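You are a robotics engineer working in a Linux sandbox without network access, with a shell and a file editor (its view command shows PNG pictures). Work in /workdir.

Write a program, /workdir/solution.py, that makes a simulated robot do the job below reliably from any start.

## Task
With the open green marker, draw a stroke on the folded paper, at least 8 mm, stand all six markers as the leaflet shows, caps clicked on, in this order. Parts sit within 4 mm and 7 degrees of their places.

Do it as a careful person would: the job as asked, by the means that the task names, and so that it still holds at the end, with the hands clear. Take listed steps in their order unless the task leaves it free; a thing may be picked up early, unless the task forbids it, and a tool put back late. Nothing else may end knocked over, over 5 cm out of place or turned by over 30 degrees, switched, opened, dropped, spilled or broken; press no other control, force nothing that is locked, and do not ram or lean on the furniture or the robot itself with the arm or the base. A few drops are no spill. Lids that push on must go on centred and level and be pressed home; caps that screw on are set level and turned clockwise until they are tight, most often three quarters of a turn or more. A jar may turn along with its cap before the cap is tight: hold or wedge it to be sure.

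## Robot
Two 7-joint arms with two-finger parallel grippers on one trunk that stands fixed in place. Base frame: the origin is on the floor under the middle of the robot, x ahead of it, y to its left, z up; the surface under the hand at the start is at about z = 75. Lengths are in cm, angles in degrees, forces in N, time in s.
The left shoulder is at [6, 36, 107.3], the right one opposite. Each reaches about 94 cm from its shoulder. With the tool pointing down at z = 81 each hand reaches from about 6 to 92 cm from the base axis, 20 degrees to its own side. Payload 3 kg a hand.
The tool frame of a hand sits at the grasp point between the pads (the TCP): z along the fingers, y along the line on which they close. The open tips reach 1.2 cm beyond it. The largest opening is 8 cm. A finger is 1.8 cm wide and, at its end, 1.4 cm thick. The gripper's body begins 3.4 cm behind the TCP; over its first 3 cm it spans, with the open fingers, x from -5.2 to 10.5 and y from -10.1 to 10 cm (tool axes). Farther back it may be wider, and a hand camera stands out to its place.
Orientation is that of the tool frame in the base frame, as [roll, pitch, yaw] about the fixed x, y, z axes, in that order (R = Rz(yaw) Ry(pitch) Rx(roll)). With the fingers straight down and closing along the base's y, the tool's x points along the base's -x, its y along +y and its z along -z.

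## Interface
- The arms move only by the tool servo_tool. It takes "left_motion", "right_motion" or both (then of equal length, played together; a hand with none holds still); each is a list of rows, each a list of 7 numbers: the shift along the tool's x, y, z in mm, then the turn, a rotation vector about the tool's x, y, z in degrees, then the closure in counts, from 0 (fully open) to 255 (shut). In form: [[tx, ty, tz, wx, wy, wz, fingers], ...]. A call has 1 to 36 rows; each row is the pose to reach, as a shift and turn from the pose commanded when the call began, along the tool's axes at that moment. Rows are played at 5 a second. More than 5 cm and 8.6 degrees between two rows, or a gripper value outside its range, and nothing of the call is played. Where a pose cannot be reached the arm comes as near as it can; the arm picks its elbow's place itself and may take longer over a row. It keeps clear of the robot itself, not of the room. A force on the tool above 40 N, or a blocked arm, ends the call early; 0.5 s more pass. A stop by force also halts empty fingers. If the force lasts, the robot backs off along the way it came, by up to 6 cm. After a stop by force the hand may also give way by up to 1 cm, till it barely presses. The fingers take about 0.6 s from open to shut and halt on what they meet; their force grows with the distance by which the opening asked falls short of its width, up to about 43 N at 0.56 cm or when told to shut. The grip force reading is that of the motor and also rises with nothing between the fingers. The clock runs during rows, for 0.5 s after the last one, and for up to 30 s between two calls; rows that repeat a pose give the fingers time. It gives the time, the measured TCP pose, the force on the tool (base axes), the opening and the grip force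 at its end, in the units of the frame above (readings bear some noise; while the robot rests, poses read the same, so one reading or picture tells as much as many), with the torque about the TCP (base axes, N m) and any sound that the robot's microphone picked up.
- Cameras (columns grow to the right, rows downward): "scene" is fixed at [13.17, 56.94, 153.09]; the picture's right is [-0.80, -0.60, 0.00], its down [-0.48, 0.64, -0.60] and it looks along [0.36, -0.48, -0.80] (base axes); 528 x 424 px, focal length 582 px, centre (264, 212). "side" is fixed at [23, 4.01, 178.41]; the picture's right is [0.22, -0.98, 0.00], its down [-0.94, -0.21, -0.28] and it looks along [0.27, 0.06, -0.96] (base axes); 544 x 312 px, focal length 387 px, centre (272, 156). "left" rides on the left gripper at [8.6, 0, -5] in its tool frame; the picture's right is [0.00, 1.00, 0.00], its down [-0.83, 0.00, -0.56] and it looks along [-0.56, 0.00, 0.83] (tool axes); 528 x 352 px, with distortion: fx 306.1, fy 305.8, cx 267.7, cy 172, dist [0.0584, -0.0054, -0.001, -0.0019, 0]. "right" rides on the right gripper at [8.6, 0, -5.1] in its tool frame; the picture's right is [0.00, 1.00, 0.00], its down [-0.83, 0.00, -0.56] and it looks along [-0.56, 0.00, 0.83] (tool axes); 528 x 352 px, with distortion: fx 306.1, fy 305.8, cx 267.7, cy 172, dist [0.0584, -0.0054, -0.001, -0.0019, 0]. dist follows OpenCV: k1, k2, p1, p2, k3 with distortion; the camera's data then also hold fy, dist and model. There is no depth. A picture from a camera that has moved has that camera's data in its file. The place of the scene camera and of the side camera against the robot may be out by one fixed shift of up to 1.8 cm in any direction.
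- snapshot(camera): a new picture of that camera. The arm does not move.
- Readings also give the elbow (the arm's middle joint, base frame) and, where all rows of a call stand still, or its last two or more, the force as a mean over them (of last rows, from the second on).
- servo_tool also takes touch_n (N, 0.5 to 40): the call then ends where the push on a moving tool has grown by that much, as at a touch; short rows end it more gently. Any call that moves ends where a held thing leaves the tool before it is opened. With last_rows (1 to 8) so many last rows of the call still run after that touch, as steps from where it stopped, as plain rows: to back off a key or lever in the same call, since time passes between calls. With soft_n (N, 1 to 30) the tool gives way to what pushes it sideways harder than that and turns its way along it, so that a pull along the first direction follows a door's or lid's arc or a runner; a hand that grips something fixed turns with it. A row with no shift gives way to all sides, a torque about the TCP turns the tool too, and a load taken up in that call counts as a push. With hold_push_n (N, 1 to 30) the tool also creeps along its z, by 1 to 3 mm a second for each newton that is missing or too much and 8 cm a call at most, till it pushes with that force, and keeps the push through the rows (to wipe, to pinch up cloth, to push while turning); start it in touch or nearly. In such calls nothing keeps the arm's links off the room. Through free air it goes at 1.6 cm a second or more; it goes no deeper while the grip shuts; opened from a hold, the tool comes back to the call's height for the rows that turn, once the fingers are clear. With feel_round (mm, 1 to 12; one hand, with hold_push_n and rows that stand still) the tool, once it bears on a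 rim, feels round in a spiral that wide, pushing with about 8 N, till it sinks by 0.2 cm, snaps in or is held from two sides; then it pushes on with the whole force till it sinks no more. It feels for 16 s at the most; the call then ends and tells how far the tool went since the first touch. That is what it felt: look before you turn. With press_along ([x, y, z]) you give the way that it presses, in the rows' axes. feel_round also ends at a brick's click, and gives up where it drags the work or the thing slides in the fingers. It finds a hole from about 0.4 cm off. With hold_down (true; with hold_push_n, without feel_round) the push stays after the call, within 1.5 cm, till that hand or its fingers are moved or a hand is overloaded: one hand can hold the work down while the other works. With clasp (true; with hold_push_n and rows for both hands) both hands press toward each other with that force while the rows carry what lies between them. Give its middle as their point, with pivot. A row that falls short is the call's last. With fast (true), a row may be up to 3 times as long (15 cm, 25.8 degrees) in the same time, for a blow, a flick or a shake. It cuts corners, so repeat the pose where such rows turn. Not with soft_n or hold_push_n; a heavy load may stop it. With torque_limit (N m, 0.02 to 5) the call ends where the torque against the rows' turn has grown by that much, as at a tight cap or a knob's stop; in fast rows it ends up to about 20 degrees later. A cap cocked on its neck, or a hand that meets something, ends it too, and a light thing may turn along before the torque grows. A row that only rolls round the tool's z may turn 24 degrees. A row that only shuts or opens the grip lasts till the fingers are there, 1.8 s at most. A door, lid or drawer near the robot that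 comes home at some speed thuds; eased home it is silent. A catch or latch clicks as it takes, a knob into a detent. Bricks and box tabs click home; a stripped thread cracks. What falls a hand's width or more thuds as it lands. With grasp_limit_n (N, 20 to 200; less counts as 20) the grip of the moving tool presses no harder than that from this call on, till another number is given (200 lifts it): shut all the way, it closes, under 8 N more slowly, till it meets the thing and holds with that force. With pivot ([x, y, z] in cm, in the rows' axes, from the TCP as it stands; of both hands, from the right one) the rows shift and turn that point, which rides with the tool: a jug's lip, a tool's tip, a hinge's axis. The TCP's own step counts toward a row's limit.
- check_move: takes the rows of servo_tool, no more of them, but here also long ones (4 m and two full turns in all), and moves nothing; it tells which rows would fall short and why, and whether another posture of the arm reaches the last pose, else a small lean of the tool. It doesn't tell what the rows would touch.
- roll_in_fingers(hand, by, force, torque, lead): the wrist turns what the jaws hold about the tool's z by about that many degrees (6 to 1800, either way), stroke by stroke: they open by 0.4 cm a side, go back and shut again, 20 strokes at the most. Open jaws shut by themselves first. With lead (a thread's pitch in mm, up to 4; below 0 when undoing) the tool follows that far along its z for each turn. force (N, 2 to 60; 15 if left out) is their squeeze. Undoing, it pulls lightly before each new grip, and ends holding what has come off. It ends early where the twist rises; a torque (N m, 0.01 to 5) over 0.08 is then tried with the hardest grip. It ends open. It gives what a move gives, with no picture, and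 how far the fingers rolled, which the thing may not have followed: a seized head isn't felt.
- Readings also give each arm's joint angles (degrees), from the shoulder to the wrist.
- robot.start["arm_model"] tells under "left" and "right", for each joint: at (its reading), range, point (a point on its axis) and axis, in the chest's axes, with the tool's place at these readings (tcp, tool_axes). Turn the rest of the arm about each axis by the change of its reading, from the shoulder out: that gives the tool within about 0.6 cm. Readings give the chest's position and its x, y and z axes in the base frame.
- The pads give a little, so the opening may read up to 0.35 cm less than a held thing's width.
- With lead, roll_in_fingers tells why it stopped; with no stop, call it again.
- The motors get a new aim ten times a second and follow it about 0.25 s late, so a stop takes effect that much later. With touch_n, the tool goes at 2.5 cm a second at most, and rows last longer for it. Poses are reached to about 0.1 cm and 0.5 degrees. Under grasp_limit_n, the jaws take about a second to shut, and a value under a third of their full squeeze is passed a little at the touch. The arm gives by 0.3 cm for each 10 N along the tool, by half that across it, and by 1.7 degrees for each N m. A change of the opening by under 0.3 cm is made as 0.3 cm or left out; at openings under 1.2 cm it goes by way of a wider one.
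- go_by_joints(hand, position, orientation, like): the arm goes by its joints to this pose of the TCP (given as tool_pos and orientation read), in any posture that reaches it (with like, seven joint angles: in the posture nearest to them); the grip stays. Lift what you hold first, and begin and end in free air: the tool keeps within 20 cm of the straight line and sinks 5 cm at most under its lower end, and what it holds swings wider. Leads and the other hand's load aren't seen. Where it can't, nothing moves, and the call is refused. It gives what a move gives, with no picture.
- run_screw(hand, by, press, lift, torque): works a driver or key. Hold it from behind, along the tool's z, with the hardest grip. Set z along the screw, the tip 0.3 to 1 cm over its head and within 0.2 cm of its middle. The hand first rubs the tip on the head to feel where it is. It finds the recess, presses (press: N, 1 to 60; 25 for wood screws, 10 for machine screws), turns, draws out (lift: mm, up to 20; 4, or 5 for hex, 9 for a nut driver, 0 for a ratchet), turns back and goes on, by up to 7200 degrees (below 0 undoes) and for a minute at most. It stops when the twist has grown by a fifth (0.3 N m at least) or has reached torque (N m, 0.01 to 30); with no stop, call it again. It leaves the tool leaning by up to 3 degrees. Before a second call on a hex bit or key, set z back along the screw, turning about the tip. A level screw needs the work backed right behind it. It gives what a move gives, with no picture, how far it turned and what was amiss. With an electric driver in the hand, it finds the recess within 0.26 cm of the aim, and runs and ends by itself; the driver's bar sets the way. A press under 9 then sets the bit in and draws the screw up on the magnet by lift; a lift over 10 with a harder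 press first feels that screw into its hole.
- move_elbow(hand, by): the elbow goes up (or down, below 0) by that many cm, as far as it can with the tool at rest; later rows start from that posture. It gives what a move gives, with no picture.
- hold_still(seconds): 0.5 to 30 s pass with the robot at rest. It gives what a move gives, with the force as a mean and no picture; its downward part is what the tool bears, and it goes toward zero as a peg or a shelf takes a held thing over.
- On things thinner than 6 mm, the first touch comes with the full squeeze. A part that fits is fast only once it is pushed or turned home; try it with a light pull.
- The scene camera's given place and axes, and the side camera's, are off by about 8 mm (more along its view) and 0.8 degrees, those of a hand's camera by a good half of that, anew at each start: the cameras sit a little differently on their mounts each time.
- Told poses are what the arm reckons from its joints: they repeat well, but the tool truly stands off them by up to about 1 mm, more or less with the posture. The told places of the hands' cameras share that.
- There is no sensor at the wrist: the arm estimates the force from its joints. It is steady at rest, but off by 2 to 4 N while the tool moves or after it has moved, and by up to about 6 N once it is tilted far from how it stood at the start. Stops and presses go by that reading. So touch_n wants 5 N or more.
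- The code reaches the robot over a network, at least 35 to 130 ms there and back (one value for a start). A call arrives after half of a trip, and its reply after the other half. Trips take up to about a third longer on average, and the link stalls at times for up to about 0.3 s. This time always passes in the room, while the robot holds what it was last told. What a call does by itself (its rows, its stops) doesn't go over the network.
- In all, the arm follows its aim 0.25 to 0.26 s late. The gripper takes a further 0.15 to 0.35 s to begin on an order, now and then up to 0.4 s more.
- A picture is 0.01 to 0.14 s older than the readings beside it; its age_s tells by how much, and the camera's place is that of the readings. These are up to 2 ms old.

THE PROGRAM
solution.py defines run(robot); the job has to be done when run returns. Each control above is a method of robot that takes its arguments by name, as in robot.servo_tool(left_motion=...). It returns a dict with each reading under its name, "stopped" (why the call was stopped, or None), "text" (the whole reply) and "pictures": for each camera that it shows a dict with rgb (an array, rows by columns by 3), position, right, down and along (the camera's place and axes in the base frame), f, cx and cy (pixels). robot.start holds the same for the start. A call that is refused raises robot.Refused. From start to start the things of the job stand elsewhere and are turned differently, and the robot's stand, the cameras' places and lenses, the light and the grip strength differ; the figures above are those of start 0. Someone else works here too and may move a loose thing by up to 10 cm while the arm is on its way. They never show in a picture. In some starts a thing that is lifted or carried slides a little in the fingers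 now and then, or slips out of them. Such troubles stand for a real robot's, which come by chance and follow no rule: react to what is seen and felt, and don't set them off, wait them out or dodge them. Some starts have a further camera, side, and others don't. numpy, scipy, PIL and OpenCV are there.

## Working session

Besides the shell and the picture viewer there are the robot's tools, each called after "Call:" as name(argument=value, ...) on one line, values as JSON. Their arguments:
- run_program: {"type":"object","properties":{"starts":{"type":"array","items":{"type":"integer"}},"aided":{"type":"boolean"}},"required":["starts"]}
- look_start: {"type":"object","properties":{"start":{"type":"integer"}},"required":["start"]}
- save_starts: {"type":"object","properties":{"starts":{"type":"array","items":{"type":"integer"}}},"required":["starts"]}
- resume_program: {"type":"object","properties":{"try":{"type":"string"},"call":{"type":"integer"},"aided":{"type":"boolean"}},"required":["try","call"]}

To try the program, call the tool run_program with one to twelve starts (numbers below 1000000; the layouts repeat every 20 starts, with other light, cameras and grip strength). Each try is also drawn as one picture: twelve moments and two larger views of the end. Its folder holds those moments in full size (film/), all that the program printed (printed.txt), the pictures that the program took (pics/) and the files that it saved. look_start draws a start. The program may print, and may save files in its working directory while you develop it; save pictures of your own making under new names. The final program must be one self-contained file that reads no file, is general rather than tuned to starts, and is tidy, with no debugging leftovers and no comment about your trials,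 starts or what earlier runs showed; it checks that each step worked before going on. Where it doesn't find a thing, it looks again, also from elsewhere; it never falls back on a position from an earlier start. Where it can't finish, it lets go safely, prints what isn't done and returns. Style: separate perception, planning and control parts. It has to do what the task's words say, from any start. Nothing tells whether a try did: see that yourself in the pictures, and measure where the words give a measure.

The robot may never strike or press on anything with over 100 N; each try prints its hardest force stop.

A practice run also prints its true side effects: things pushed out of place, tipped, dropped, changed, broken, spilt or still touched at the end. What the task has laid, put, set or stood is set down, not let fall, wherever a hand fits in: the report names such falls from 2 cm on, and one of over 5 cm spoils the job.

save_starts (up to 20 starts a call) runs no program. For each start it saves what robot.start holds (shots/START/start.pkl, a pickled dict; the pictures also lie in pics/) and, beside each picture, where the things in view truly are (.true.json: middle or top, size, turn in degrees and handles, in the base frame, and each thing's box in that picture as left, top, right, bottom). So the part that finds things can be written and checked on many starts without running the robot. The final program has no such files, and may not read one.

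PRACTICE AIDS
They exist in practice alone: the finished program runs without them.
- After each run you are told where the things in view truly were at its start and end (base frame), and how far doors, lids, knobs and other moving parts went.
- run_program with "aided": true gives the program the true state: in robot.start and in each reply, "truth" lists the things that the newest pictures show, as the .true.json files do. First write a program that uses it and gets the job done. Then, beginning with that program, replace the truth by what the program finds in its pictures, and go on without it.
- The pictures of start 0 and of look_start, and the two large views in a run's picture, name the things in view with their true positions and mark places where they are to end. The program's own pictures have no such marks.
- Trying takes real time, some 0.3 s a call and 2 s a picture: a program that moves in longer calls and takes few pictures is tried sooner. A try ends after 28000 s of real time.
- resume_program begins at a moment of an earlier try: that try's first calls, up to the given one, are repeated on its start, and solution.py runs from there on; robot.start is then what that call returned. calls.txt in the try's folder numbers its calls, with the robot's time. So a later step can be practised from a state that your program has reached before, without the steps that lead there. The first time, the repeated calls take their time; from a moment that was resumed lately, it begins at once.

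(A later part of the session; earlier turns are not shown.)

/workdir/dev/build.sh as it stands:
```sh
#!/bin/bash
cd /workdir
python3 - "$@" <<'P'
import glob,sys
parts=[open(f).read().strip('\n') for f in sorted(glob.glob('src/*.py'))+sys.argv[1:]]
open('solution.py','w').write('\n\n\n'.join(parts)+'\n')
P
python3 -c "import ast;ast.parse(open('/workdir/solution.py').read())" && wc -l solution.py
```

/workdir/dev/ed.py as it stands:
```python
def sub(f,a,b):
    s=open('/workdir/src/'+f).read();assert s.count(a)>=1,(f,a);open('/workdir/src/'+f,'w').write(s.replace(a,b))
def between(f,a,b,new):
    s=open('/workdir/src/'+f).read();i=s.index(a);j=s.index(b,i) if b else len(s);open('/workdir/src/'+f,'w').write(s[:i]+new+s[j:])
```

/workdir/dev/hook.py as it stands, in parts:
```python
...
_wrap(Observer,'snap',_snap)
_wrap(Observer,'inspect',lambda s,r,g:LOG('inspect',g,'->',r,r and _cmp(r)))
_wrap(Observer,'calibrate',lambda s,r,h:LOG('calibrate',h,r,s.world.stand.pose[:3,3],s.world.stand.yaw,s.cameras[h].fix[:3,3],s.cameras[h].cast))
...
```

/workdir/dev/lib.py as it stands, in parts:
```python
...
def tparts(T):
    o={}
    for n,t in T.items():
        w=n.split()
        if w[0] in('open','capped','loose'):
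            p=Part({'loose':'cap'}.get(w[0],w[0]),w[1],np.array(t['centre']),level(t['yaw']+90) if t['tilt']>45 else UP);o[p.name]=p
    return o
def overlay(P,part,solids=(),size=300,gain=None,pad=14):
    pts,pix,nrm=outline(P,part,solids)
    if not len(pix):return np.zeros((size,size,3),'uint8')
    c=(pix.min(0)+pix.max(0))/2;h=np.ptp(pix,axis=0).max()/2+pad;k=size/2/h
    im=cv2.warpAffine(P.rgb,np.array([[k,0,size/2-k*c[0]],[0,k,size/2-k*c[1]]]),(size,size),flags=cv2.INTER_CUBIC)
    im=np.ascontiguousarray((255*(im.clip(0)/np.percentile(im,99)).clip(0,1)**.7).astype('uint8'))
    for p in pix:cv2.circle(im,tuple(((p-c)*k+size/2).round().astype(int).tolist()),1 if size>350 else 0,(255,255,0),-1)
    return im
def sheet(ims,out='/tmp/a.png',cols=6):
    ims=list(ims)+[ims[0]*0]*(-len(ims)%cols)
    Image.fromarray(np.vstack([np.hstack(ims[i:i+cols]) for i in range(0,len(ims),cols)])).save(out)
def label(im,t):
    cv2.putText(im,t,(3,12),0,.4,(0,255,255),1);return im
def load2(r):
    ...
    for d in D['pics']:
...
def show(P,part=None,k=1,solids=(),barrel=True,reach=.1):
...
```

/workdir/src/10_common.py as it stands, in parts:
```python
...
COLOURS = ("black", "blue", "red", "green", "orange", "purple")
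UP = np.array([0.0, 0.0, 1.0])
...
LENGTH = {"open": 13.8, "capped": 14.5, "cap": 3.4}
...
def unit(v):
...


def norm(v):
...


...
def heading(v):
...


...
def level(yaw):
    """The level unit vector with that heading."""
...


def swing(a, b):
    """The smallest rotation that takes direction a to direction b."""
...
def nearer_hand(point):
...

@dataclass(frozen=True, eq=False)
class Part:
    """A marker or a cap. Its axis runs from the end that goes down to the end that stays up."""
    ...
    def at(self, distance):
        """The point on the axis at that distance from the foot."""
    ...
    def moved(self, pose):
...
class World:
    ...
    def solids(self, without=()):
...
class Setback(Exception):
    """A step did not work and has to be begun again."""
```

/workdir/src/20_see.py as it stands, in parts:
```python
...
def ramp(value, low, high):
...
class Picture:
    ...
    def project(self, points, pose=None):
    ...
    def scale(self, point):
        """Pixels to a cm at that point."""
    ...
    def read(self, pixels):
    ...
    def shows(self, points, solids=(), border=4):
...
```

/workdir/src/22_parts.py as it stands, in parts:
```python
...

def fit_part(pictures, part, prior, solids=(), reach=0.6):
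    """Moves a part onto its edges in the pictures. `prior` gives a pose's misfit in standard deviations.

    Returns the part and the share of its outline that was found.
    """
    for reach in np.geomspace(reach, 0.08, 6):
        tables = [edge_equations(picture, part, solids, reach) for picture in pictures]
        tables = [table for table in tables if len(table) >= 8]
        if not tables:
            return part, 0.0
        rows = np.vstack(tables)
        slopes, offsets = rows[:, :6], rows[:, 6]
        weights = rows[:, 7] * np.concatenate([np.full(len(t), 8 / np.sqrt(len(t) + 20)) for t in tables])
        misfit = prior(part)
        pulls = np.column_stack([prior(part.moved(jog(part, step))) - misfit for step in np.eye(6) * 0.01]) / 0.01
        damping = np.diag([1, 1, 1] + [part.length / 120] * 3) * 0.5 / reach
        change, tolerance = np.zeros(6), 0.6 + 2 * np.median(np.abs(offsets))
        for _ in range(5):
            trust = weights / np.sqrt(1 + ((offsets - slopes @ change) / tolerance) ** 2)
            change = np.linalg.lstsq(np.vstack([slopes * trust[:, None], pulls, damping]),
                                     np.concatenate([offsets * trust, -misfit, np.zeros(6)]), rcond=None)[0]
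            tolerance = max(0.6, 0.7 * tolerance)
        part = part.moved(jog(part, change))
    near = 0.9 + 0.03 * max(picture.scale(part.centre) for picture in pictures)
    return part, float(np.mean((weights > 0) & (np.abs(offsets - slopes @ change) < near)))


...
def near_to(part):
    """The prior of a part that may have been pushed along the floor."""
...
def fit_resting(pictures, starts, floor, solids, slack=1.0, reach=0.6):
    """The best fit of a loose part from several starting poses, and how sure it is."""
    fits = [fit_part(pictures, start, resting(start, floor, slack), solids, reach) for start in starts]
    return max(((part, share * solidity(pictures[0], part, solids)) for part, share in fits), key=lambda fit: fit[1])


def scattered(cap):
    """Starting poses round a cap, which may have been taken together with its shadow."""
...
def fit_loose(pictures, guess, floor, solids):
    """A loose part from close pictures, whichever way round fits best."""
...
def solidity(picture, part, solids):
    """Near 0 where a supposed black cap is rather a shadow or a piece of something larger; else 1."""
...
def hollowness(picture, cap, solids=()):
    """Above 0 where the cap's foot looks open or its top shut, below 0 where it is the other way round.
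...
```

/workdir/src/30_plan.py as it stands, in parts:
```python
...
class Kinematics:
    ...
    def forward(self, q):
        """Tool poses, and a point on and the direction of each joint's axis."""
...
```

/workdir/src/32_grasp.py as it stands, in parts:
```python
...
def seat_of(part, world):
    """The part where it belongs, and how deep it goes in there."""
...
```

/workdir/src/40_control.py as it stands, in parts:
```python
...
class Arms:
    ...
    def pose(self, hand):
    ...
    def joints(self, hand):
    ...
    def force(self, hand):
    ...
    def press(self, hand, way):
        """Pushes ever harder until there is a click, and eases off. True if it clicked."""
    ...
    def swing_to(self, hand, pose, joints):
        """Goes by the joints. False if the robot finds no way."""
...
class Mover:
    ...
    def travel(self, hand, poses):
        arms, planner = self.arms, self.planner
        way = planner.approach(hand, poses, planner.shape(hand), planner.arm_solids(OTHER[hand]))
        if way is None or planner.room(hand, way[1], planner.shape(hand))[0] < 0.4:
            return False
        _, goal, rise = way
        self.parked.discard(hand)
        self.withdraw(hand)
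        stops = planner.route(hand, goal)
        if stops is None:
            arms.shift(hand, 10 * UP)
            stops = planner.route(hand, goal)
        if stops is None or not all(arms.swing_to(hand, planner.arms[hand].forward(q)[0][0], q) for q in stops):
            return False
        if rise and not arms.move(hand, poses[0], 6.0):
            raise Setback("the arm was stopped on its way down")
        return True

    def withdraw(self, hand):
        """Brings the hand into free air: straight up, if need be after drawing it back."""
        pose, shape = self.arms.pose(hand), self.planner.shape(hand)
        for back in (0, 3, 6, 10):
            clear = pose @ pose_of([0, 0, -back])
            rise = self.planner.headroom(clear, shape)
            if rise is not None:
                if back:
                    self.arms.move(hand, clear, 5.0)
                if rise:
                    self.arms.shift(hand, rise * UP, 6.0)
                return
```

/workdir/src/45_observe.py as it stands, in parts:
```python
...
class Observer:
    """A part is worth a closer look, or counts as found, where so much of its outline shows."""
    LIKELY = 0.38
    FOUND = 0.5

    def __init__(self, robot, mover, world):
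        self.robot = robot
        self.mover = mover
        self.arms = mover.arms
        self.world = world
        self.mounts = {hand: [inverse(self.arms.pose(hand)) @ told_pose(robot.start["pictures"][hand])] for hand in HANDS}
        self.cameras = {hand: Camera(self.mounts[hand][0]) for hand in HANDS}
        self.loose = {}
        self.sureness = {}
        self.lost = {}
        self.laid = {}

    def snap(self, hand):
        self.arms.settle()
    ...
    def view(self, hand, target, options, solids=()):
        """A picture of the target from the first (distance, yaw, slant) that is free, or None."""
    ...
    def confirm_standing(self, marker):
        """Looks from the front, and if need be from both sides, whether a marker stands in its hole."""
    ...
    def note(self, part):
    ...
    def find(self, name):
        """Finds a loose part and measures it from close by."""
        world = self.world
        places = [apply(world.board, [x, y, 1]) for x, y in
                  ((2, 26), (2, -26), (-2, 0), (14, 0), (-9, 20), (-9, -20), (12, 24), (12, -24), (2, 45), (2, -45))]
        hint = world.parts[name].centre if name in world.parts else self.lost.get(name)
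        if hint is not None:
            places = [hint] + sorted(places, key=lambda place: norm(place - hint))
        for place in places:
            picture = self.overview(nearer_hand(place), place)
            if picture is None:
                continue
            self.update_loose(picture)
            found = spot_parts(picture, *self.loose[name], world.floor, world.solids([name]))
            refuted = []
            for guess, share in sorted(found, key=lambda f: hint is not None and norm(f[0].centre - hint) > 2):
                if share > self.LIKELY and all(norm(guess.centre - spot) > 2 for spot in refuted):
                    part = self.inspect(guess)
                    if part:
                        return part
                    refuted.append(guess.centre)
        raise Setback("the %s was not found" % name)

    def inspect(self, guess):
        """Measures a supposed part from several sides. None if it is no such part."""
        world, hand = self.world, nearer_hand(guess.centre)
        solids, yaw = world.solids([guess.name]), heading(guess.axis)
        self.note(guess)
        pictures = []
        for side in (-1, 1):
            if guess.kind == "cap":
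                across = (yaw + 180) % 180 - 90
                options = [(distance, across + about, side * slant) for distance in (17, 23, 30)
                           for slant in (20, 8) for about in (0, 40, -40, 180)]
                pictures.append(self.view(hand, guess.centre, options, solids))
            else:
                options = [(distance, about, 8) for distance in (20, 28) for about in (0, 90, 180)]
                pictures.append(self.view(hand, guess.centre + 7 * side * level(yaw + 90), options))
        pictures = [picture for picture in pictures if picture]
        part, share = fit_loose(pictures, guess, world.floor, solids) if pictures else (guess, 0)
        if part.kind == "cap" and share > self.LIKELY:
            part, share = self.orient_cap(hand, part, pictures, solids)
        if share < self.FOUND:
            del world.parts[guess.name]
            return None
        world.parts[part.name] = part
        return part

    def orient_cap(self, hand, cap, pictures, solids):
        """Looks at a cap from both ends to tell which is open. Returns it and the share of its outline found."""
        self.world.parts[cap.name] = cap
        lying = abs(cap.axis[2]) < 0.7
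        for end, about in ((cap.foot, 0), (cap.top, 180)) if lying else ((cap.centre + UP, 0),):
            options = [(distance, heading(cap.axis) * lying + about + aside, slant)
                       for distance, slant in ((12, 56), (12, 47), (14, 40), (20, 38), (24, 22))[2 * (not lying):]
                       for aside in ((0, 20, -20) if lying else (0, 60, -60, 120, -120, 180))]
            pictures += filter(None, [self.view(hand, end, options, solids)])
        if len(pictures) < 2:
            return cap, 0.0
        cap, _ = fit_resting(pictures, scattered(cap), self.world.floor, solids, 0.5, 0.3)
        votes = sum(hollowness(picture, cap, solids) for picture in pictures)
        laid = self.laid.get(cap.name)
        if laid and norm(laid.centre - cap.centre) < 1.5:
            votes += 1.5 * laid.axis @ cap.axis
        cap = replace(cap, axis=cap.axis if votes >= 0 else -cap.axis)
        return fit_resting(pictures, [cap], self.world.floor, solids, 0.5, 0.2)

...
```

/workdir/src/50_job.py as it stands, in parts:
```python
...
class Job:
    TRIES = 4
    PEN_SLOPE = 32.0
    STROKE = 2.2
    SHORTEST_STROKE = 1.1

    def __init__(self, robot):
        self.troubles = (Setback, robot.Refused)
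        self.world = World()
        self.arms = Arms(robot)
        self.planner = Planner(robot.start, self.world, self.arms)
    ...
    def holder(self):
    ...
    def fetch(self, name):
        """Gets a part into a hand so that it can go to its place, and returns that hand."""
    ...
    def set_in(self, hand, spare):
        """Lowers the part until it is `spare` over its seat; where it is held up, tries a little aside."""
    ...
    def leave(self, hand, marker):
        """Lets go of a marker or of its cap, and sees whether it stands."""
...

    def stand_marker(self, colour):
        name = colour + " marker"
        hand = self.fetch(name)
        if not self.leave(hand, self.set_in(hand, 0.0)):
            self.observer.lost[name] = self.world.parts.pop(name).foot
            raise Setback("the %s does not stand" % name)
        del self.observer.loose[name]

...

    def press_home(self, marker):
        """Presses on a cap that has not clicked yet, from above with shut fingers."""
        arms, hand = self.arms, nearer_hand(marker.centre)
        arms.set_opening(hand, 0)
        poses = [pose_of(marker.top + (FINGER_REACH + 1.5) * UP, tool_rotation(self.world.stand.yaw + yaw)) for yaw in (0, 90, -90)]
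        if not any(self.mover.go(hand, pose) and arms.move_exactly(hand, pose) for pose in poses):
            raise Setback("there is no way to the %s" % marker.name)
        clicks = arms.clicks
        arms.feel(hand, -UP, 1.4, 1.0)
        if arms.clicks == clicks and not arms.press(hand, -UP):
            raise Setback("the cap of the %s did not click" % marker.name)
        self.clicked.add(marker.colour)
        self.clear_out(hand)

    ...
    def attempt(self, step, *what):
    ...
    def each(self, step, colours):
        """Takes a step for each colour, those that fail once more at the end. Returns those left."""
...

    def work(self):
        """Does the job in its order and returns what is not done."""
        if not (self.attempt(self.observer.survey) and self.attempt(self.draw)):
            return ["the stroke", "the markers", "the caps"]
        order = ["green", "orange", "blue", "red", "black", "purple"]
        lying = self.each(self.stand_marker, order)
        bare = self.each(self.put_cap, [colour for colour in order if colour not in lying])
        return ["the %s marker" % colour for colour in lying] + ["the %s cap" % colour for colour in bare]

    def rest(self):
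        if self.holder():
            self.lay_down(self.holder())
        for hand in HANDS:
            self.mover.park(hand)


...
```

```bash
cd /workdir && cat > /tmp/e.py <<'E'
exec(open('/workdir/dev/ed.py').read())
sub('40_control.py','''        if stops is None or not all(arms.swing_to(hand, planner.arms[hand].forward(q)[0][0], q) for q in stops):
''','''        if stops is None or not all(self.swing(hand, stop) for stop in stops):
''')
sub('40_control.py','''    def withdraw(self, hand):
''','''    def swing(self, hand, posture, splits=3):
        """Goes to a posture by the joints; where the robot finds no way, in two halves."""
        if self.arms.swing_to(hand, self.planner.arms[hand].forward(posture)[0][0], posture):
            return True
        halfway = (self.arms.joints(hand) + posture) / 2
        return splits > 0 and self.swing(hand, halfway, splits - 1) and self.swing(hand, posture, splits - 1)

    def withdraw(self, hand):
''')
sub('45_observe.py','''                options = [(distance, across + about, side * slant) for distance in (17, 23, 30)
                           for slant in (20, 8) for about in (0, 40, -40, 180)]
''','''                options = [(distance, across + about, side * sense * slant) for distance in (17, 23, 30)
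                           for slant in (20, 8) for about, sense in ((0, 1), (40, 1), (-40, 1), (180, -1))]
''')
sub('22_parts.py','''    return max(((part, share * solidity(pictures[0], part, solids)) for part, share in fits), key=lambda fit: fit[1])
''','''    return max(((part, share * solidity(pictures[0], part, solids) * groundedness(part, floor)) for part, share in fits),
               key=lambda fit: fit[1])


def groundedness(part, floor):
    """Less than 1 for a cap that seems to hover, as it does when it is taken together with its shadow."""
    return 1 - 0.4 * float(ramp(part.lowest - floor, 0.4, 1.0)) if part.kind == "cap" else 1.0
''')
between('50_job.py','    def stand_marker(self, colour):','    def press_home','''    def dropped_in(self, name, marker):
        """Whether a part that slipped from the fingers over its place has dropped into it."""
        spot = self.observer.lost.get(name)
        return (spot is not None and name not in self.world.parts and self.holder() is None
                and norm((spot - marker.centre)[:2]) < 4 and self.observer.confirm_standing(marker))

    def stand_marker(self, colour):
        name, observer = colour + " marker", self.observer
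        if not self.dropped_in(name, seat_of(Part(*observer.loose[name], np.zeros(3), UP), self.world)[0]):
            hand = self.fetch(name)
            if not self.leave(hand, self.set_in(hand, 0.0)):
                observer.lost[name] = self.world.parts.pop(name).foot
                raise Setback("the %s does not stand" % name)
        del observer.loose[name]

    def put_cap(self, colour):
        name, world = colour + " cap", self.world
        if name in self.observer.loose and not self.dropped_in(name, with_cap(world.parts[colour + " marker"])):
            hand = self.fetch(name)
            clicks = self.arms.clicks
            goal = self.set_in(hand, 0.2)
            clicked = self.arms.clicks > clicks or self.arms.press(hand, -goal.axis)
            LOG("pressed", clicked, self.arms.held[hand].moved(self.arms.pose(hand)).foot - goal.foot, self.arms.force(hand))
            bare = world.parts[colour + " marker"]
            if not self.leave(hand, with_cap(bare)):
                world.parts[bare.name], self.observer.lost[name] = bare, bare.foot
                raise Setback("the %s is not on its marker" % name)
            if clicked:
                self.clicked.add(colour)
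        self.observer.loose.pop(name, None)
        if colour not in self.clicked:
            self.press_home(world.parts[colour + " marker"])

''')
sub('10_common.py','''@dataclass(frozen=True, eq=False)
class Stand:''','''def with_cap(marker):
    return replace(marker, kind="capped", centre=marker.at(LENGTH["capped"] / 2))


@dataclass(frozen=True, eq=False)
class Stand:''')
between('50_job.py','    def work(self):','    def rest(self):','''    def verify(self, colour):
        if not self.observer.confirm_standing(self.world.parts[colour + " marker"]):
            raise Setback("the %s marker is not seen standing capped" % colour)

    def work(self):
        """Does the job in its order and returns what is not done."""
        if not (self.attempt(self.observer.survey) and self.attempt(self.draw)):
            return ["the stroke", "the markers", "the caps"]
        lying = self.each(self.stand_marker, self.ORDER)
        bare = lying + self.each(self.put_cap, [colour for colour in self.ORDER if colour not in lying])
        lying += [colour for colour in COLOURS if colour not in bare and not self.attempt(self.verify, colour)]
        return ["the %s marker" % colour for colour in lying] + ["the %s cap" % colour for colour in bare]

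''')
sub('50_job.py','''    TRIES = 4
''','''    ORDER = ("green", "orange", "blue", "red", "black", "purple")
    TRIES = 4
''')
E
python3 /tmp/e.py; cat dev/t8.py | head -30; cat dev/t9.py | head -40; cat dev/rep.py
```

```text
exec(open('/workdir/dev/lib.py').read())
def feats(P,q,so):
    pts,pix,nrm=outline(P,q,so)
    if len(pix)<8:return None
    k=P.scale(q.centre);c=P.project(q.centre)
    inner=P.read(c+(pix-c)*np.array([.2,.4,.6,.75,.85])[:,None,None]).reshape(-1,3)
    outer=P.read(pix+nrm*(k*np.array([.4,.55])[:,None,None]+1)).mean((0,2))
    b=np.median(inner.mean(-1))+2
    return [b/(np.percentile(outer,8)+2),b/(np.percentile(outer,50)+2),*(chroma_of(inner.mean(0))-P.camera.cast)]
rows=[];ims=[]
for r in sys.argv[1:]:
    L=load2(r)
    for k,d in enumerate(L):
        if not d['name'].endswith('overview/view') or k<20:continue
        T=tparts(d['truth']);t=T.get('black cap')
        if t is None or t.centre[2]>79:continue
        W=d['W'];W.leaflet=leaflet_room(W.stand.pose@pose_of([12,0,-5]),70);so=W.solids(['black cap']);P=d['P']
        found=spot_parts(P,'cap','black',W.floor,so);vis=P.shows(t.spine,so).mean()>.9
        good=[(q,s) for q,s in found if norm(q.centre-t.centre)<1.5][:1];bad=[(q,s) for q,s in found if norm(q.centre-t.centre)>2.5 and s>.38]
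        if vis and not good:print('MISSED',r,k);ims.append(label(overlay(P,t,(),160,pad=25),'miss %s %d'%(r[4:],k)))
        for q,s in good+bad:
            f=feats(P,q,so)
            if f:rows.append([norm(q.centre-t.centre)<1.5,s,*f,*apply(inverse(W.stand.pose),q.centre)[:2]])
            if f and (rows[-1][0] and (f[0]>.7 or s<.45) or not rows[-1][0] and f[0]<.75):ims.append(label(overlay(P,q,(),160,pad=25),'%d %s %d %.2f %.2f'%(rows[-1][0],r[9:],k,s,f[0])))
rows=np.array(rows)
for v in(1,0):print(v,(rows[:,0]==v).sum());print(np.percentile(rows[rows[:,0]==v,1:],[0,5,25,50,75,95,100],axis=0))
if ims:sheet(ims[:32],cols=8)
exec(open('/workdir/dev/t8.py').read().split('rows=[]')[0])
import re
ims=[]
for r in sys.argv[1:]:
    L=load2(r)
    for l in open(f'runs/{r}/debug.txt'):
        m=re.search(r' p(\d+) inspect <black cap \[(.*?)\] \[(.*?)\]',l)
        if not m:continue
        k=j=int(m[1]);g=Part('cap','black',np.array(m[2].split(),float),unit(np.array(m[3].split(','),float)))
        while 'orient' in L[j]['name']:j-=1
        if 'inspect' not in L[j]['name']:continue
        W=L[j]['W'];so=W.solids(['black cap']);Ps=[L[i]['P'] for i in range(j,k+1)];t=tparts(L[k]['truth'])['black cap']
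        q,s=fit_loose(Ps[:1],g,W.floor,so);s0=solidity(Ps[0],q,so);q2,s2=fit_resting(Ps,scattered(q),W.floor,so,.5,.3);q2,s2=fit_resting(Ps,[replace(q2,axis=q2.axis*(1 if sum(hollowness(P,q2,so) for P in Ps)>=0 else -1))],W.floor,so,.5,.2)
        real=norm(g.centre-t.centre)<2.5
        if real or s>.2:print(r,j,'REAL' if real else 'fake','%.2f*%.2f -> %.2f*%.2f'%(s,s0,s2,solidity(Ps[0],q2,so)),np.array(feats(Ps[0],q2,so)),q2.centre-t.centre)
        if real:ims+=[label(overlay(P,q2,so,160),'%s %d'%(r[9:],j)) for P in Ps]
sheet(ims,'/tmp/b.png',cols=9)
import sys,re,glob
import numpy as np
for r in sorted(sum([glob.glob(f'/workdir/runs/{a}*') for a in sys.argv[1:]],[])):
    T=open(r+'/debug.txt').read().split('\n');print('==',r.split('/')[-1],T[-2][-20:])
    g=lambda pat:[m for l in T for m in re.findall(pat,l)]
    print(' stroke',g(r'stroke_length (\S+)'),'loose',' '.join(g(r'fit_loose 0?(\S+)')),'| pre',' '.join(g(r' pre .*\] 0?(\S+)')))
    print(' standing',' '.join(g(r'fit_standing 0?(\S+)')),'| slid',' '.join(a[:3]+b[0]+c for a,b,c in g(r'own <(\w+) (\w+).*> 0?(\S+) True')))
    print(' hollow',' '.join('%.1f'%float(x) for x in g(r'hollowness (\S+)') if float(x)))
    F=[];last=None
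    for i,l in enumerate(T):
        if 'heard' in l:F.append(l.split('heard:')[1].strip()+':'+(re.findall(r'F \[.*? *(\S+) *\]',T[i+1]) or ['-'])[0])
    print(' heard',' '.join(F),'| in',' '.join(b+('' if a=='0 0 0' else '*') for a,b in g(r' in \((.*?)\) (\S+)')),'| touches',len(g('changed by as much as was asked')),'| find_stand',len(g('> find_stand')),'lay',len(g('> lay_down')))
    for l in T:
        if re.search('SETBACK|REFUSED|Traceback|Error|press_home',l) or ('  ..' in l and 'as much as was asked' not in l and 'snap' not in l):print('  ',l[:210])
```

```bash
cd /workdir && cat > /tmp/e.py <<'E'
exec(open('/workdir/dev/ed.py').read())
between('50_job.py','        spot = self.observer.lost.get(name)','    def stand_marker','''        spot, known = self.observer.lost.get(name), dict(self.world.parts)
        if spot is None or name in known or self.holder() or norm((spot - marker.centre)[:2]) > 4:
            return False
        self.world.parts[marker.name] = marker
        seen = self.observer.confirm_standing(marker)
        if not seen:
            self.world.parts = known
        return seen

''')
E
python3 /tmp/e.py; R=$(cd runs; ls -d 010_*); (timeout 550 python3 dev/t8.py $R > /tmp/o8 2>&1 &  timeout 550 python3 dev/t9.py $R > /tmp/o9 2>&1; wait); cat /tmp/o8 /tmp/o9
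```

```text
1 71
[[  0.01   0.22   0.2   -0.14   0.01  -8.66 -24.88]
 [  0.67   0.24   0.22  -0.11   0.02  -8.5  -24.76]
 [  0.81   0.3    0.24  -0.09   0.03  -7.15 -19.73]
 [  0.9    0.32   0.27  -0.07   0.04  -3.65 -16.7 ]
 [  0.98   0.42   0.29  -0.06   0.05  -0.19 -15.95]
 [  1.     0.72   0.34  -0.05   0.05   1.93 -13.55]
 [  1.     1.03   0.51  -0.04   0.06   2.15 -13.42]]
0 50
[[  0.39   0.35   0.23  -0.17  -0.11 -22.35 -45.96]
 [  0.4    0.39   0.26  -0.14  -0.09 -21.83 -32.57]
 [  0.45   0.52   0.32  -0.12  -0.07 -10.65   1.51]
 [  0.5    0.59   0.36  -0.09  -0.03   4.31  26.78]
 [  0.59   0.75   0.4   -0.07   0.01   4.85  38.52]
 [  0.66   0.82   0.46  -0.05   0.03   5.92  38.73]
 [  0.82   0.85   0.47  -0.03   0.05   6.13  45.1 ]]
010_start11 122 REAL 0.64*1.00 -> 0.76*1.00 [ 0.5   0.24 -0.04  0.06] [-0.02  0.05  0.03]
010_start11 128 REAL 0.67*1.00 -> 0.49*0.93 [ 0.82  0.32  0.   -0.  ] [-0.03  0.08 -0.  ]
010_start11 135 REAL 0.74*1.00 -> 0.72*1.00 [ 0.43  0.28 -0.08  0.01] [ 0.07  0.05 -0.08]
010_start11 139 REAL 0.74*1.00 -> 0.69*1.00 [ 0.42  0.27 -0.11  0.02] [0.05 0.06 0.01]
010_start12 125 REAL 0.41*1.00 -> 0.31*0.89 [ 0.81  0.43 -0.09 -0.  ] [-0.23  0.44  0.22]
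010_start12 129 REAL 0.42*1.00 -> 0.00*0.00 [ 1.11  0.45 -0.09 -0.02] [-0.04 -0.02  0.14]
010_start12 133 REAL 0.39*1.00 -> 0.36*1.00 [ 0.77  0.41 -0.1  -0.01] [0.3  0.65 0.55]
010_start12 136 REAL 0.43*1.00 -> 0.45*1.00 [ 0.79  0.41 -0.07 -0.  ] [0.29 0.19 0.31]
010_start12 142 REAL 0.74*1.00 -> 0.62*1.00 [ 0.43  0.26 -0.09  0.05] [-0.03  0.01  0.07]
010_start13 128 REAL 0.84*1.00 -> 0.79*1.00 [ 0.3   0.22 -0.06  0.05] [-0.    0.1   0.09]
010_start15 134 REAL 0.93*1.00 -> 0.84*1.00 [ 0.43  0.26 -0.07  0.04] [0.02 0.05 0.04]
010_start17 123 REAL 0.88*1.00 -> 0.77*1.00 [ 0.47  0.33 -0.06  0.04] [-0.06 -0.01  0.04]
010_start3 123 REAL 0.96*1.00 -> 0.81*1.00 [ 0.37  0.33 -0.06  0.04] [-0.09  0.02  0.02]
010_start4 128 REAL 0.81*1.00 -> 0.78*1.00 [ 0.44  0.24 -0.06  0.03] [-0.01  0.05  0.26]
010_start5 121 REAL 0.98*1.00 -> 0.81*1.00 [ 0.29  0.26 -0.06  0.04] [-0.03  0.01  0.04]
010_start6 124 REAL 0.65*1.00 -> 0.70*1.00 [ 0.67  0.32 -0.09  0.05] [ 0.02 -0.02  0.04]
010_start7 127 REAL 0.82*1.00 -> 0.73*0.91 [ 0.82  0.26 -0.04  0.04] [ 0.01  0.02 -0.07]
010_start7 130 REAL 0.74*1.00 -> 0.65*1.00 [ 0.27  0.26 -0.05  0.05] [-0.05  0.02  0.05]
```

```bash
cd /workdir && sed -n '/> put_cap black/,/gripped/p' runs/010_start12/debug.txt | cut -c1-170; cat > /tmp/x.py <<'E'
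exec(open('/workdir/dev/lib.py').read())
L=load2('010_start12')
ims=[]
for i in list(range(123,146)):
    d=L[i];T=tparts(L[123]['truth'])['black cap']
    ims.append(label(overlay(d['P'],T,size=180,pad=25),'%d %s'%(i,d['name'][-14:])))
sheet(ims,cols=8)
E
python3 /tmp/x.py
```

```text
 585  924.6 p122 > put_cap black
 585  924.6 p122 > find black cap
 599  949.4 p125     fit_loose 0.39
 605  958.0 p126     hollowness 0.00
 605  958.0 p126     hollowness 0.00
 605  958.0 p126     hollowness -1.25
 605  958.0 p126 inspect <black cap [ 62.84 -15.28  76.93] [-0.383, 0.924, 0.004]> -> None None
 620  981.6 p129     fit_loose 0.45
 626  990.7 p130     hollowness 0.00
 626  990.7 p130     hollowness 0.00
 626  990.7 p130     hollowness -1.21
 626  990.7 p130 inspect <black cap [ 62.8  -15.32  76.93] [-0.379, 0.925, -0.002]> -> None None
 639 1014.8 p133     fit_loose 0.13
 639 1014.8 p133 inspect <black cap [ 62.87 -15.57  76.98] [-0.397, 0.918, 0.0]> -> None None
 653 1044.7 p136     fit_loose 0.14
 653 1044.7 p136 inspect <black cap [ 62.94 -15.2   76.86] [-0.389, 0.921, 0.004]> -> None None
 660 1056.2 p138     fit_loose 0.00
 660 1056.2 p138 inspect <black cap [67.71 -5.93 76.92] [-0.015, 1.0, 0.0]> -> None None
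 674 1079.2 p142     fit_loose 0.45
 679 1088.9 p143     hollowness 0.00
 679 1088.9 p143     hollowness 0.00
 679 1088.9 p143     hollowness -1.50
 679 1088.9 p143 inspect <black cap [ 62.88 -15.1   77.68] [-0.088, -0.04, 0.995]> -> <black cap [ 62.87 -15.3   76.78] [0.389, -0.921, -0.006]> err [-0.03 -0.    0.08] t
 679 1088.9 p143 > take <black cap [ 62.87 -15.3   76.78] [0.389, -0.921, -0.006]> right G(<black cap [-0.58  0.    1.04] [0.974, -0.0, -0.225]> open 3.3 cost 1.5)
 685 1097.7 p144 pre black cap [-0.03 -0.03  0.02] 0.68
 689 1104.2 p144 gripped <black cap [-0.54 -0.    1.04] [0.975, -0.0, -0.224]> 1.56
```

View /tmp/a.png

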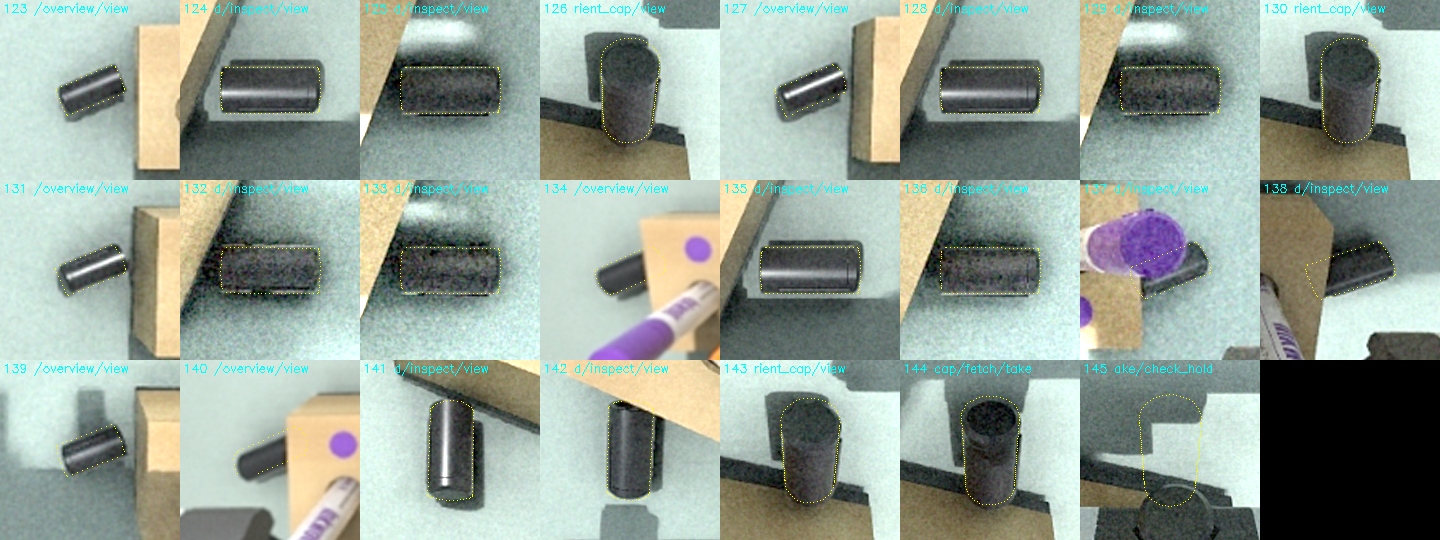

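```bash
cd /workdir && ls runs/*/log2.pkl | tr '\n' ' ' | sed 's/runs.//g;s/.log2.pkl//g'; cat > /tmp/e.py <<'E'
exec(open('/workdir/dev/ed.py').read())
sub('22_parts.py','''    return part, float(np.mean((weights > 0) & (np.abs(offsets - slopes @ change) < near)))
''','''    found = (weights > 0) & (np.abs(offsets - slopes @ change) < near)
    return part, best_two([hits.mean() for hits in np.split(found, np.cumsum([len(t) for t in tables])[:-1])])
''')
sub('22_parts.py','''def fit_part(pictures''','''def best_two(shares):
    """A part is judged by its two best pictures, since in others it may lie in the hand's shadow."""
    return float(np.mean(sorted(shares)[-2:]))


def fit_part(pictures''')
between('22_parts.py','    return max(((part, share * solidity','def groundedness','''    return max(((part, share * best_two([solidity(p, part, solids) for p in pictures]) * groundedness(part, floor))
                for part, share in fits), key=lambda fit: fit[1])


''')
E
cp -r src /tmp/src_bak; python3 /tmp/e.py; cat > dev/t9.py <<'E'
exec(open('/workdir/dev/lib.py').read())
import re
ims=[]
for r in sys.argv[1:]:
    L=load2(r)
    for l in open(f'runs/{r}/debug.txt'):
        m=re.search(r' p(\d+) inspect <black cap \[(.*?)\] \[(.*?)\]',l)
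        if not m:continue
        k=j=int(m[1]);g=Part('cap','black',np.array(m[2].split(),float),unit(np.array(m[3].split(','),float)))
        while 'orient' in L[j]['name']:j-=1
        if 'inspect' not in L[j]['name']:continue
        j0=j-1 if 'inspect/view' in L[j-1]['name'] and r[:3]>='010' else j
        o=j0
        while 'overview' not in L[o]['name']:o-=1
        W=L[j]['W'];so=W.solids(['black cap']);Ps=[L[i]['P'] for i in range(j0,j+1)]+[L[o]['P']];t=tparts(L[k]['truth']).get('black cap')
        q,s=fit_loose(Ps,g,W.floor,so);Ps+=[L[i]['P'] for i in range(j+1,k+1)]
        q2,s2=fit_resting(Ps,scattered(q),W.floor,so,.5,.3);v=sum(hollowness(P,q2,so) for P in Ps);q2,s2=fit_resting(Ps,[replace(q2,axis=q2.axis*(1 if v>=0 else -1))],W.floor,so,.5,.2)
        real=t and norm(g.centre-t.centre)<2.5
        if real or s>.33:print(r,j,len(Ps),'REAL' if real else 'fake','%.2f -> %.2f'%(s,s2),'v %.1f'%v,np.array([solidity(P,q2,so) for P in Ps]),t and q2.centre-t.centre)
E
R=($(cd runs; ls -d 00[789]_*/log2.pkl 010_*/log2.pkl | sed 's/.log2.pkl//')); n=${#R[@]}; (timeout 560 python3 dev/t9.py ${R[@]:0:$((n-7))} > /tmp/o8 2>&1 &  timeout 560 python3 dev/t9.py ${R[@]:$((n-7))} > /tmp/o9 2>&1; wait); echo; cat /tmp/o8 /tmp/o9
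```

```text
006_start0 007_start0 007_start1 008_start0 008_start1 009_start10 009_start2 009_start3 009_start8 010_start11 010_start12 010_start13 010_start15 010_start17 010_start3 010_start4 010_start5 010_start6 010_start7 
008_start0 77 4 REAL 0.93 -> 0.92 v 7.3 [1.   1.   1.   0.19] [-0.09  0.03  0.04]
008_start1 78 4 REAL 0.30 -> 0.27 v 7.6 [0.74 0.   0.   0.  ] [ 0.04 -0.02  0.05]
008_start1 87 4 REAL 0.62 -> 0.82 v -1.1 [1.   0.   1.   0.72] [-0.02 -0.05  0.08]
009_start10 125 4 REAL 0.84 -> 0.87 v -5.3 [1. 1. 1. 0.] [ 0.03  0.01 -0.  ]
009_start10 131 4 REAL 0.84 -> 0.88 v 7.3 [1.   1.   0.   0.58] [ 0.11 -0.04  0.05]
009_start2 139 4 REAL 0.85 -> 0.92 v 6.1 [1. 1. 1. 1.] [-0.02  0.02  0.08]
009_start2 143 4 REAL 0.76 -> 0.82 v 5.2 [1. 1. 1. 1.] [-0.01  0.04  0.08]
009_start2 158 4 REAL 0.81 -> 0.90 v 6.3 [1.   1.   1.   0.72] [-0.03  0.02  0.09]
009_start3 147 4 REAL 0.77 -> 0.81 v -6.3 [1. 1. 1. 1.] [-0.12  0.03  0.  ]
009_start8 149 4 REAL 0.79 -> 0.92 v 8.4 [1.   0.47 1.   0.92] [-0.02 -0.01  0.02]
009_start8 155 4 REAL 0.92 -> 0.88 v 6.0 [1. 1. 0. 1.] [-0.01  0.02 -0.01]
010_start11 122 5 REAL 0.82 -> 0.98 v -2.6 [1. 1. 1. 1. 0.] [-0.02  0.05  0.04]
010_start11 128 5 REAL 0.78 -> 0.81 v -2.0 [1.   0.88 1.   0.93 0.  ] [-0.02  0.07  0.  ]
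010_start11 135 4 REAL 0.88 -> 0.88 v 0.0 [1. 1. 1. 1.] [ 0.06  0.07 -0.08]
010_start11 139 5 REAL 0.85 -> 0.89 v 4.4 [1.   1.   1.   0.43 1.  ] [0.04 0.06 0.02]
010_start12 125 4 REAL 0.47 -> 0.56 v -1.2 [0.   0.56 1.   0.  ] [-0.04 -0.02  0.17]
010_start12 129 4 REAL 0.48 -> 0.46 v -1.0 [1.   0.   0.93 0.  ] [ 0.41 -0.02 -0.19]
010_start12 133 3 REAL 0.30 -> 0.27 v 0.0 [0.   0.   0.89] [-0.26 -0.02  0.49]
010_start12 136 3 REAL 0.47 -> 0.44 v 0.0 [0.   0.51 1.  ] [0.21 0.11 0.12]
010_start12 142 4 REAL 0.49 -> 0.52 v 2.8 [0.55 1.   1.   0.  ] [-0.04  0.1   1.33]
010_start13 128 5 REAL 0.87 -> 0.91 v -8.7 [1. 1. 1. 0. 1.] [0.   0.1  0.09]
010_start15 134 5 REAL 0.95 -> 0.95 v 9.3 [1. 1. 1. 1. 1.] [0.02 0.06 0.04]
010_start17 123 5 REAL 0.87 -> 0.88 v 7.3 [1.   1.   1.   1.   0.17] [-0.04  0.02  0.04]
010_start3 123 5 REAL 0.94 -> 0.98 v -5.9 [1. 1. 1. 1. 1.] [-0.1   0.02  0.02]
010_start4 128 5 REAL 0.88 -> 0.87 v -6.2 [1. 1. 1. 0. 1.] [-0.02  0.04  0.26]
010_start5 121 5 REAL 0.92 -> 0.96 v -3.5 [1.   1.   1.   0.17 1.  ] [-0.04  0.    0.03]
010_start6 124 5 REAL 0.82 -> 0.86 v -6.3 [1. 1. 1. 1. 0.] [ 0.03 -0.02  0.05]
010_start7 127 3 REAL 0.73 -> 0.72 v 0.0 [0.62 0.87 1.  ] [-0.04  0.05  0.09]
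010_start7 130 5 REAL 0.92 -> 0.92 v 0.0 [1.   1.   1.   0.47 1.  ] [ 0.47  0.11 -0.84]
```

```bash
cd /workdir && sed -n '/> put_cap black/,/gripped/p' runs/010_start7/debug.txt | cut -c1-170|grep inspect; cat > /tmp/x.py <<'E'
exec(open('/workdir/dev/lib.py').read())
def crop(P,T,so,size=290):
    k=size/(6*P.scale(T.centre));im=show(P,T,k,so,reach=.15);c=(P.project(T.centre)*k).astype(int)
    im=np.pad(im,((size,size),(size,size),(0,0)));return np.ascontiguousarray(im[c[1]+size//2:c[1]+size//2+size,c[0]+size//2:c[0]+size//2+size])
ims=[]
for r,ii in(('010_start12',(123,124,126,128,141)),('010_start7',(128,129,130,131,132))):
  L=load2(r)
  for i in ii:
    d=L[i];T=tparts(L[ii[0]]['truth'])['black cap'];so=d['W'].solids(['black cap']);P=d['P']
    q,s=fit_part([P],T,near_to(T),so,.1)
    ims.append(label(crop(P,T,so),'%d %.2f %.2f %s'%(i,s,solidity(P,q,so),q.centre-T.centre)))
sheet(ims,cols=5)
E
python3 /tmp/x.py
```

```text
 631  986.7 p127 inspect <black cap [59.38 -9.73 76.51] [0.297, 0.955, 0.005]> -> None None
 652 1016.0 p132 inspect <black cap [59.55 -9.71 76.42] [0.298, 0.954, 0.002]> -> <black cap [59.35 -9.77 76.75] [-0.296, -0.955, -0.0]> err [-0.05  0.03  0.05] tilt 90.0
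```

View /tmp/a.png

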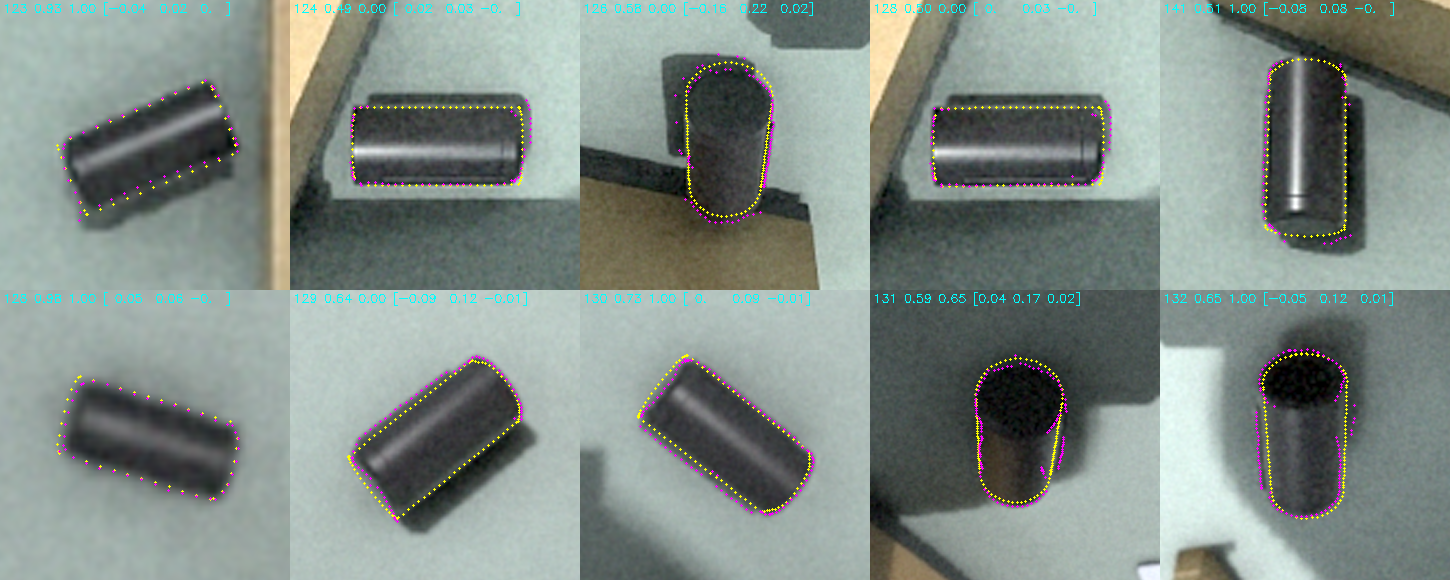

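```bash
cd /workdir && cp /tmp/src_bak/22_parts.py src/ && cat > /tmp/e.py <<'E'
exec(open('/workdir/dev/ed.py').read())
sub('22_parts.py','''    return part, float(np.mean((weights > 0) & (np.abs(offsets - slopes @ change) < near)))
''','''    found = (weights > 0) & (np.abs(offsets - slopes @ change) < near)
    return part, float(np.mean([hits.mean() for hits in np.split(found, np.cumsum([len(t) for t in tables])[:-1])]))
''')
between('22_parts.py','    return max(((part, share * solidity','def groundedness','''    part, share = max(((part, share * groundedness(part, floor)) for part, share in fits), key=lambda fit: fit[1])
    return part, share * max(solidity(picture, part, solids) for picture in pictures)


''')
E
python3 /tmp/e.py; R=($(cd runs; ls -d 00[89]_*/log2.pkl 010_*/log2.pkl | sed 's/.log2.pkl//')); n=${#R[@]}; (timeout 560 python3 dev/t9.py ${R[@]:0:$((n-8))} > /tmp/o8 2>&1 &  timeout 560 python3 dev/t9.py ${R[@]:$((n-8))} > /tmp/o9 2>&1; wait); echo; cat /tmp/o8 /tmp/o9 | sed 's/\[[0-9. ]*\] \[/[/'
```

```text
008_start0 77 4 REAL 0.93 -> 0.80 v 7.3 [-0.09  0.03  0.04]
008_start1 78 4 REAL 0.59 -> 0.40 v 6.0 [ 0.04 -0.02  0.05]
008_start1 87 4 REAL 0.62 -> 0.67 v -1.1 [-0.02 -0.05  0.08]
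009_start10 125 4 REAL 0.84 -> 0.74 v -5.3 [ 0.03  0.01 -0.  ]
009_start10 131 4 REAL 0.84 -> 0.76 v 7.3 [ 0.11 -0.04  0.05]
009_start2 139 4 REAL 0.85 -> 0.84 v 6.1 [-0.02  0.02  0.08]
009_start2 143 4 REAL 0.76 -> 0.78 v 5.2 [-0.01  0.04  0.08]
009_start2 158 4 REAL 0.81 -> 0.79 v 6.3 [-0.03  0.02  0.09]
009_start3 147 4 REAL 0.77 -> 0.77 v -6.3 [-0.12  0.03  0.  ]
009_start8 149 4 REAL 0.79 -> 0.76 v 8.4 [-0.02 -0.01  0.02]
009_start8 155 4 REAL 0.92 -> 0.74 v 6.0 [-0.01  0.02 -0.01]
010_start11 122 5 REAL 0.74 -> 0.75 v -2.6 [-0.02  0.05  0.04]
010_start11 128 5 REAL 0.69 -> 0.63 v -2.0 [-0.02  0.07  0.  ]
010_start11 135 4 REAL 0.81 -> 0.79 v 0.0 [ 0.06  0.07 -0.08]
010_start11 139 5 REAL 0.81 -> 0.75 v 4.4 [0.04 0.06 0.02]
010_start12 125 4 REAL 0.42 -> 0.57 v -1.2 [-0.04 -0.02  0.17]
010_start12 129 4 REAL 0.54 -> 0.42 v 5.5 [ 0.29 -0.92  0.83]
010_start12 133 3 REAL 0.48 -> 0.43 v 0.0 [-0.26 -0.02  0.49]
010_start12 136 3 REAL 0.49 -> 0.35 v 3.1 [ 0.37 -0.89  0.85]
010_start12 142 4 REAL 0.45 -> 0.40 v 2.8 [-0.04  0.1   1.33]
010_start13 128 5 REAL 0.78 -> 0.80 v -8.7 [0.   0.1  0.09]
010_start15 134 5 REAL 0.86 -> 0.84 v 9.3 [0.02 0.06 0.04]
010_start17 123 5 REAL 0.84 -> 0.81 v 7.4 [-0.04  0.02  0.04]
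010_start3 123 5 REAL 0.82 -> 0.83 v -5.9 [-0.1   0.02  0.02]
010_start4 128 5 REAL 0.79 -> 0.74 v -6.2 [-0.02  0.04  0.26]
010_start5 121 5 REAL 0.90 -> 0.88 v -3.5 [-0.04  0.    0.03]
010_start6 124 5 REAL 0.77 -> 0.75 v -6.3 [ 0.03 -0.02  0.05]
010_start7 127 3 REAL 0.72 -> 0.72 v 0.0 [-0.04  0.05  0.09]
010_start7 130 5 REAL 0.76 -> 0.72 v -2.2 [-0.05  0.02  0.05]
```

```bash
cd /workdir && cat > /tmp/e.py <<'E'
exec(open('/workdir/dev/ed.py').read())
sub('45_observe.py','part = self.inspect(guess)','part = self.inspect(guess, picture)')
between('45_observe.py','    def inspect(self, guess):','    def orient_cap','''    def inspect(self, guess, overview):
        """Measures a supposed part from several sides. None if it is no such part."""
        world, hand = self.world, nearer_hand(guess.centre)
        solids, yaw = world.solids([guess.name]), heading(guess.axis)
        self.note(guess)
        pictures = []
        for side in (-1, 1):
            if guess.kind == "cap":
                across = (yaw + 180) % 180 - 90
                options = [(distance, across + about, side * sense * slant) for distance in self.ranges
                           for slant in (20, 8) for about, sense in ((0, 1), (40, 1), (-40, 1), (180, -1))]
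                pictures.append(self.view(hand, guess.centre, options, solids))
            else:
                options = [(distance, about, 8) for distance in (20, 28) for about in (0, 90, 180)]
                pictures.append(self.view(hand, guess.centre + 7 * side * level(yaw + 90), options))
        pictures = [picture for picture in pictures if picture] + [overview] * (guess.kind == "cap")
        part, share = fit_loose(pictures, guess, world.floor, solids) if pictures else (guess, 0)
        if part.kind == "cap" and share > self.LIKELY:
            part, share = self.orient_cap(hand, part, pictures, solids)
        if share < self.FOUND:
            del world.parts[guess.name]
            self.ranges = self.ranges[1:] + self.ranges[:1]
            return None
        world.parts[part.name], self.ranges = part, self.RANGES
        return part

''')
sub('45_observe.py','''        if len(pictures) < 2:
            return cap, 0.0''','''        if len(pictures) < 3:
            return cap, 0.0''')
sub('45_observe.py','''    """A part is worth a closer look, or counts as found, where so much of its outline shows."""
    LIKELY = 0.38
    FOUND = 0.5
''','''    """A part is worth a closer look, or counts as found, where LIKELY or FOUND of its outline shows.

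    Caps are looked at from the RANGES in turn, as the hand's shadow falls elsewhere from each.
    """
    LIKELY = 0.38
    FOUND = 0.5
    RANGES = (17, 24, 30)
''')
sub('45_observe.py','''        self.laid = {}
''','''        self.laid = {}
        self.ranges = self.RANGES
''')
E
python3 /tmp/e.py; sed -i "s/lambda s,r,g:LOG('inspect'/lambda s,r,g,o:LOG('inspect'/" dev/hook.py; dev/build.sh dev/hook.py
```

```text
2107 solution.py
```

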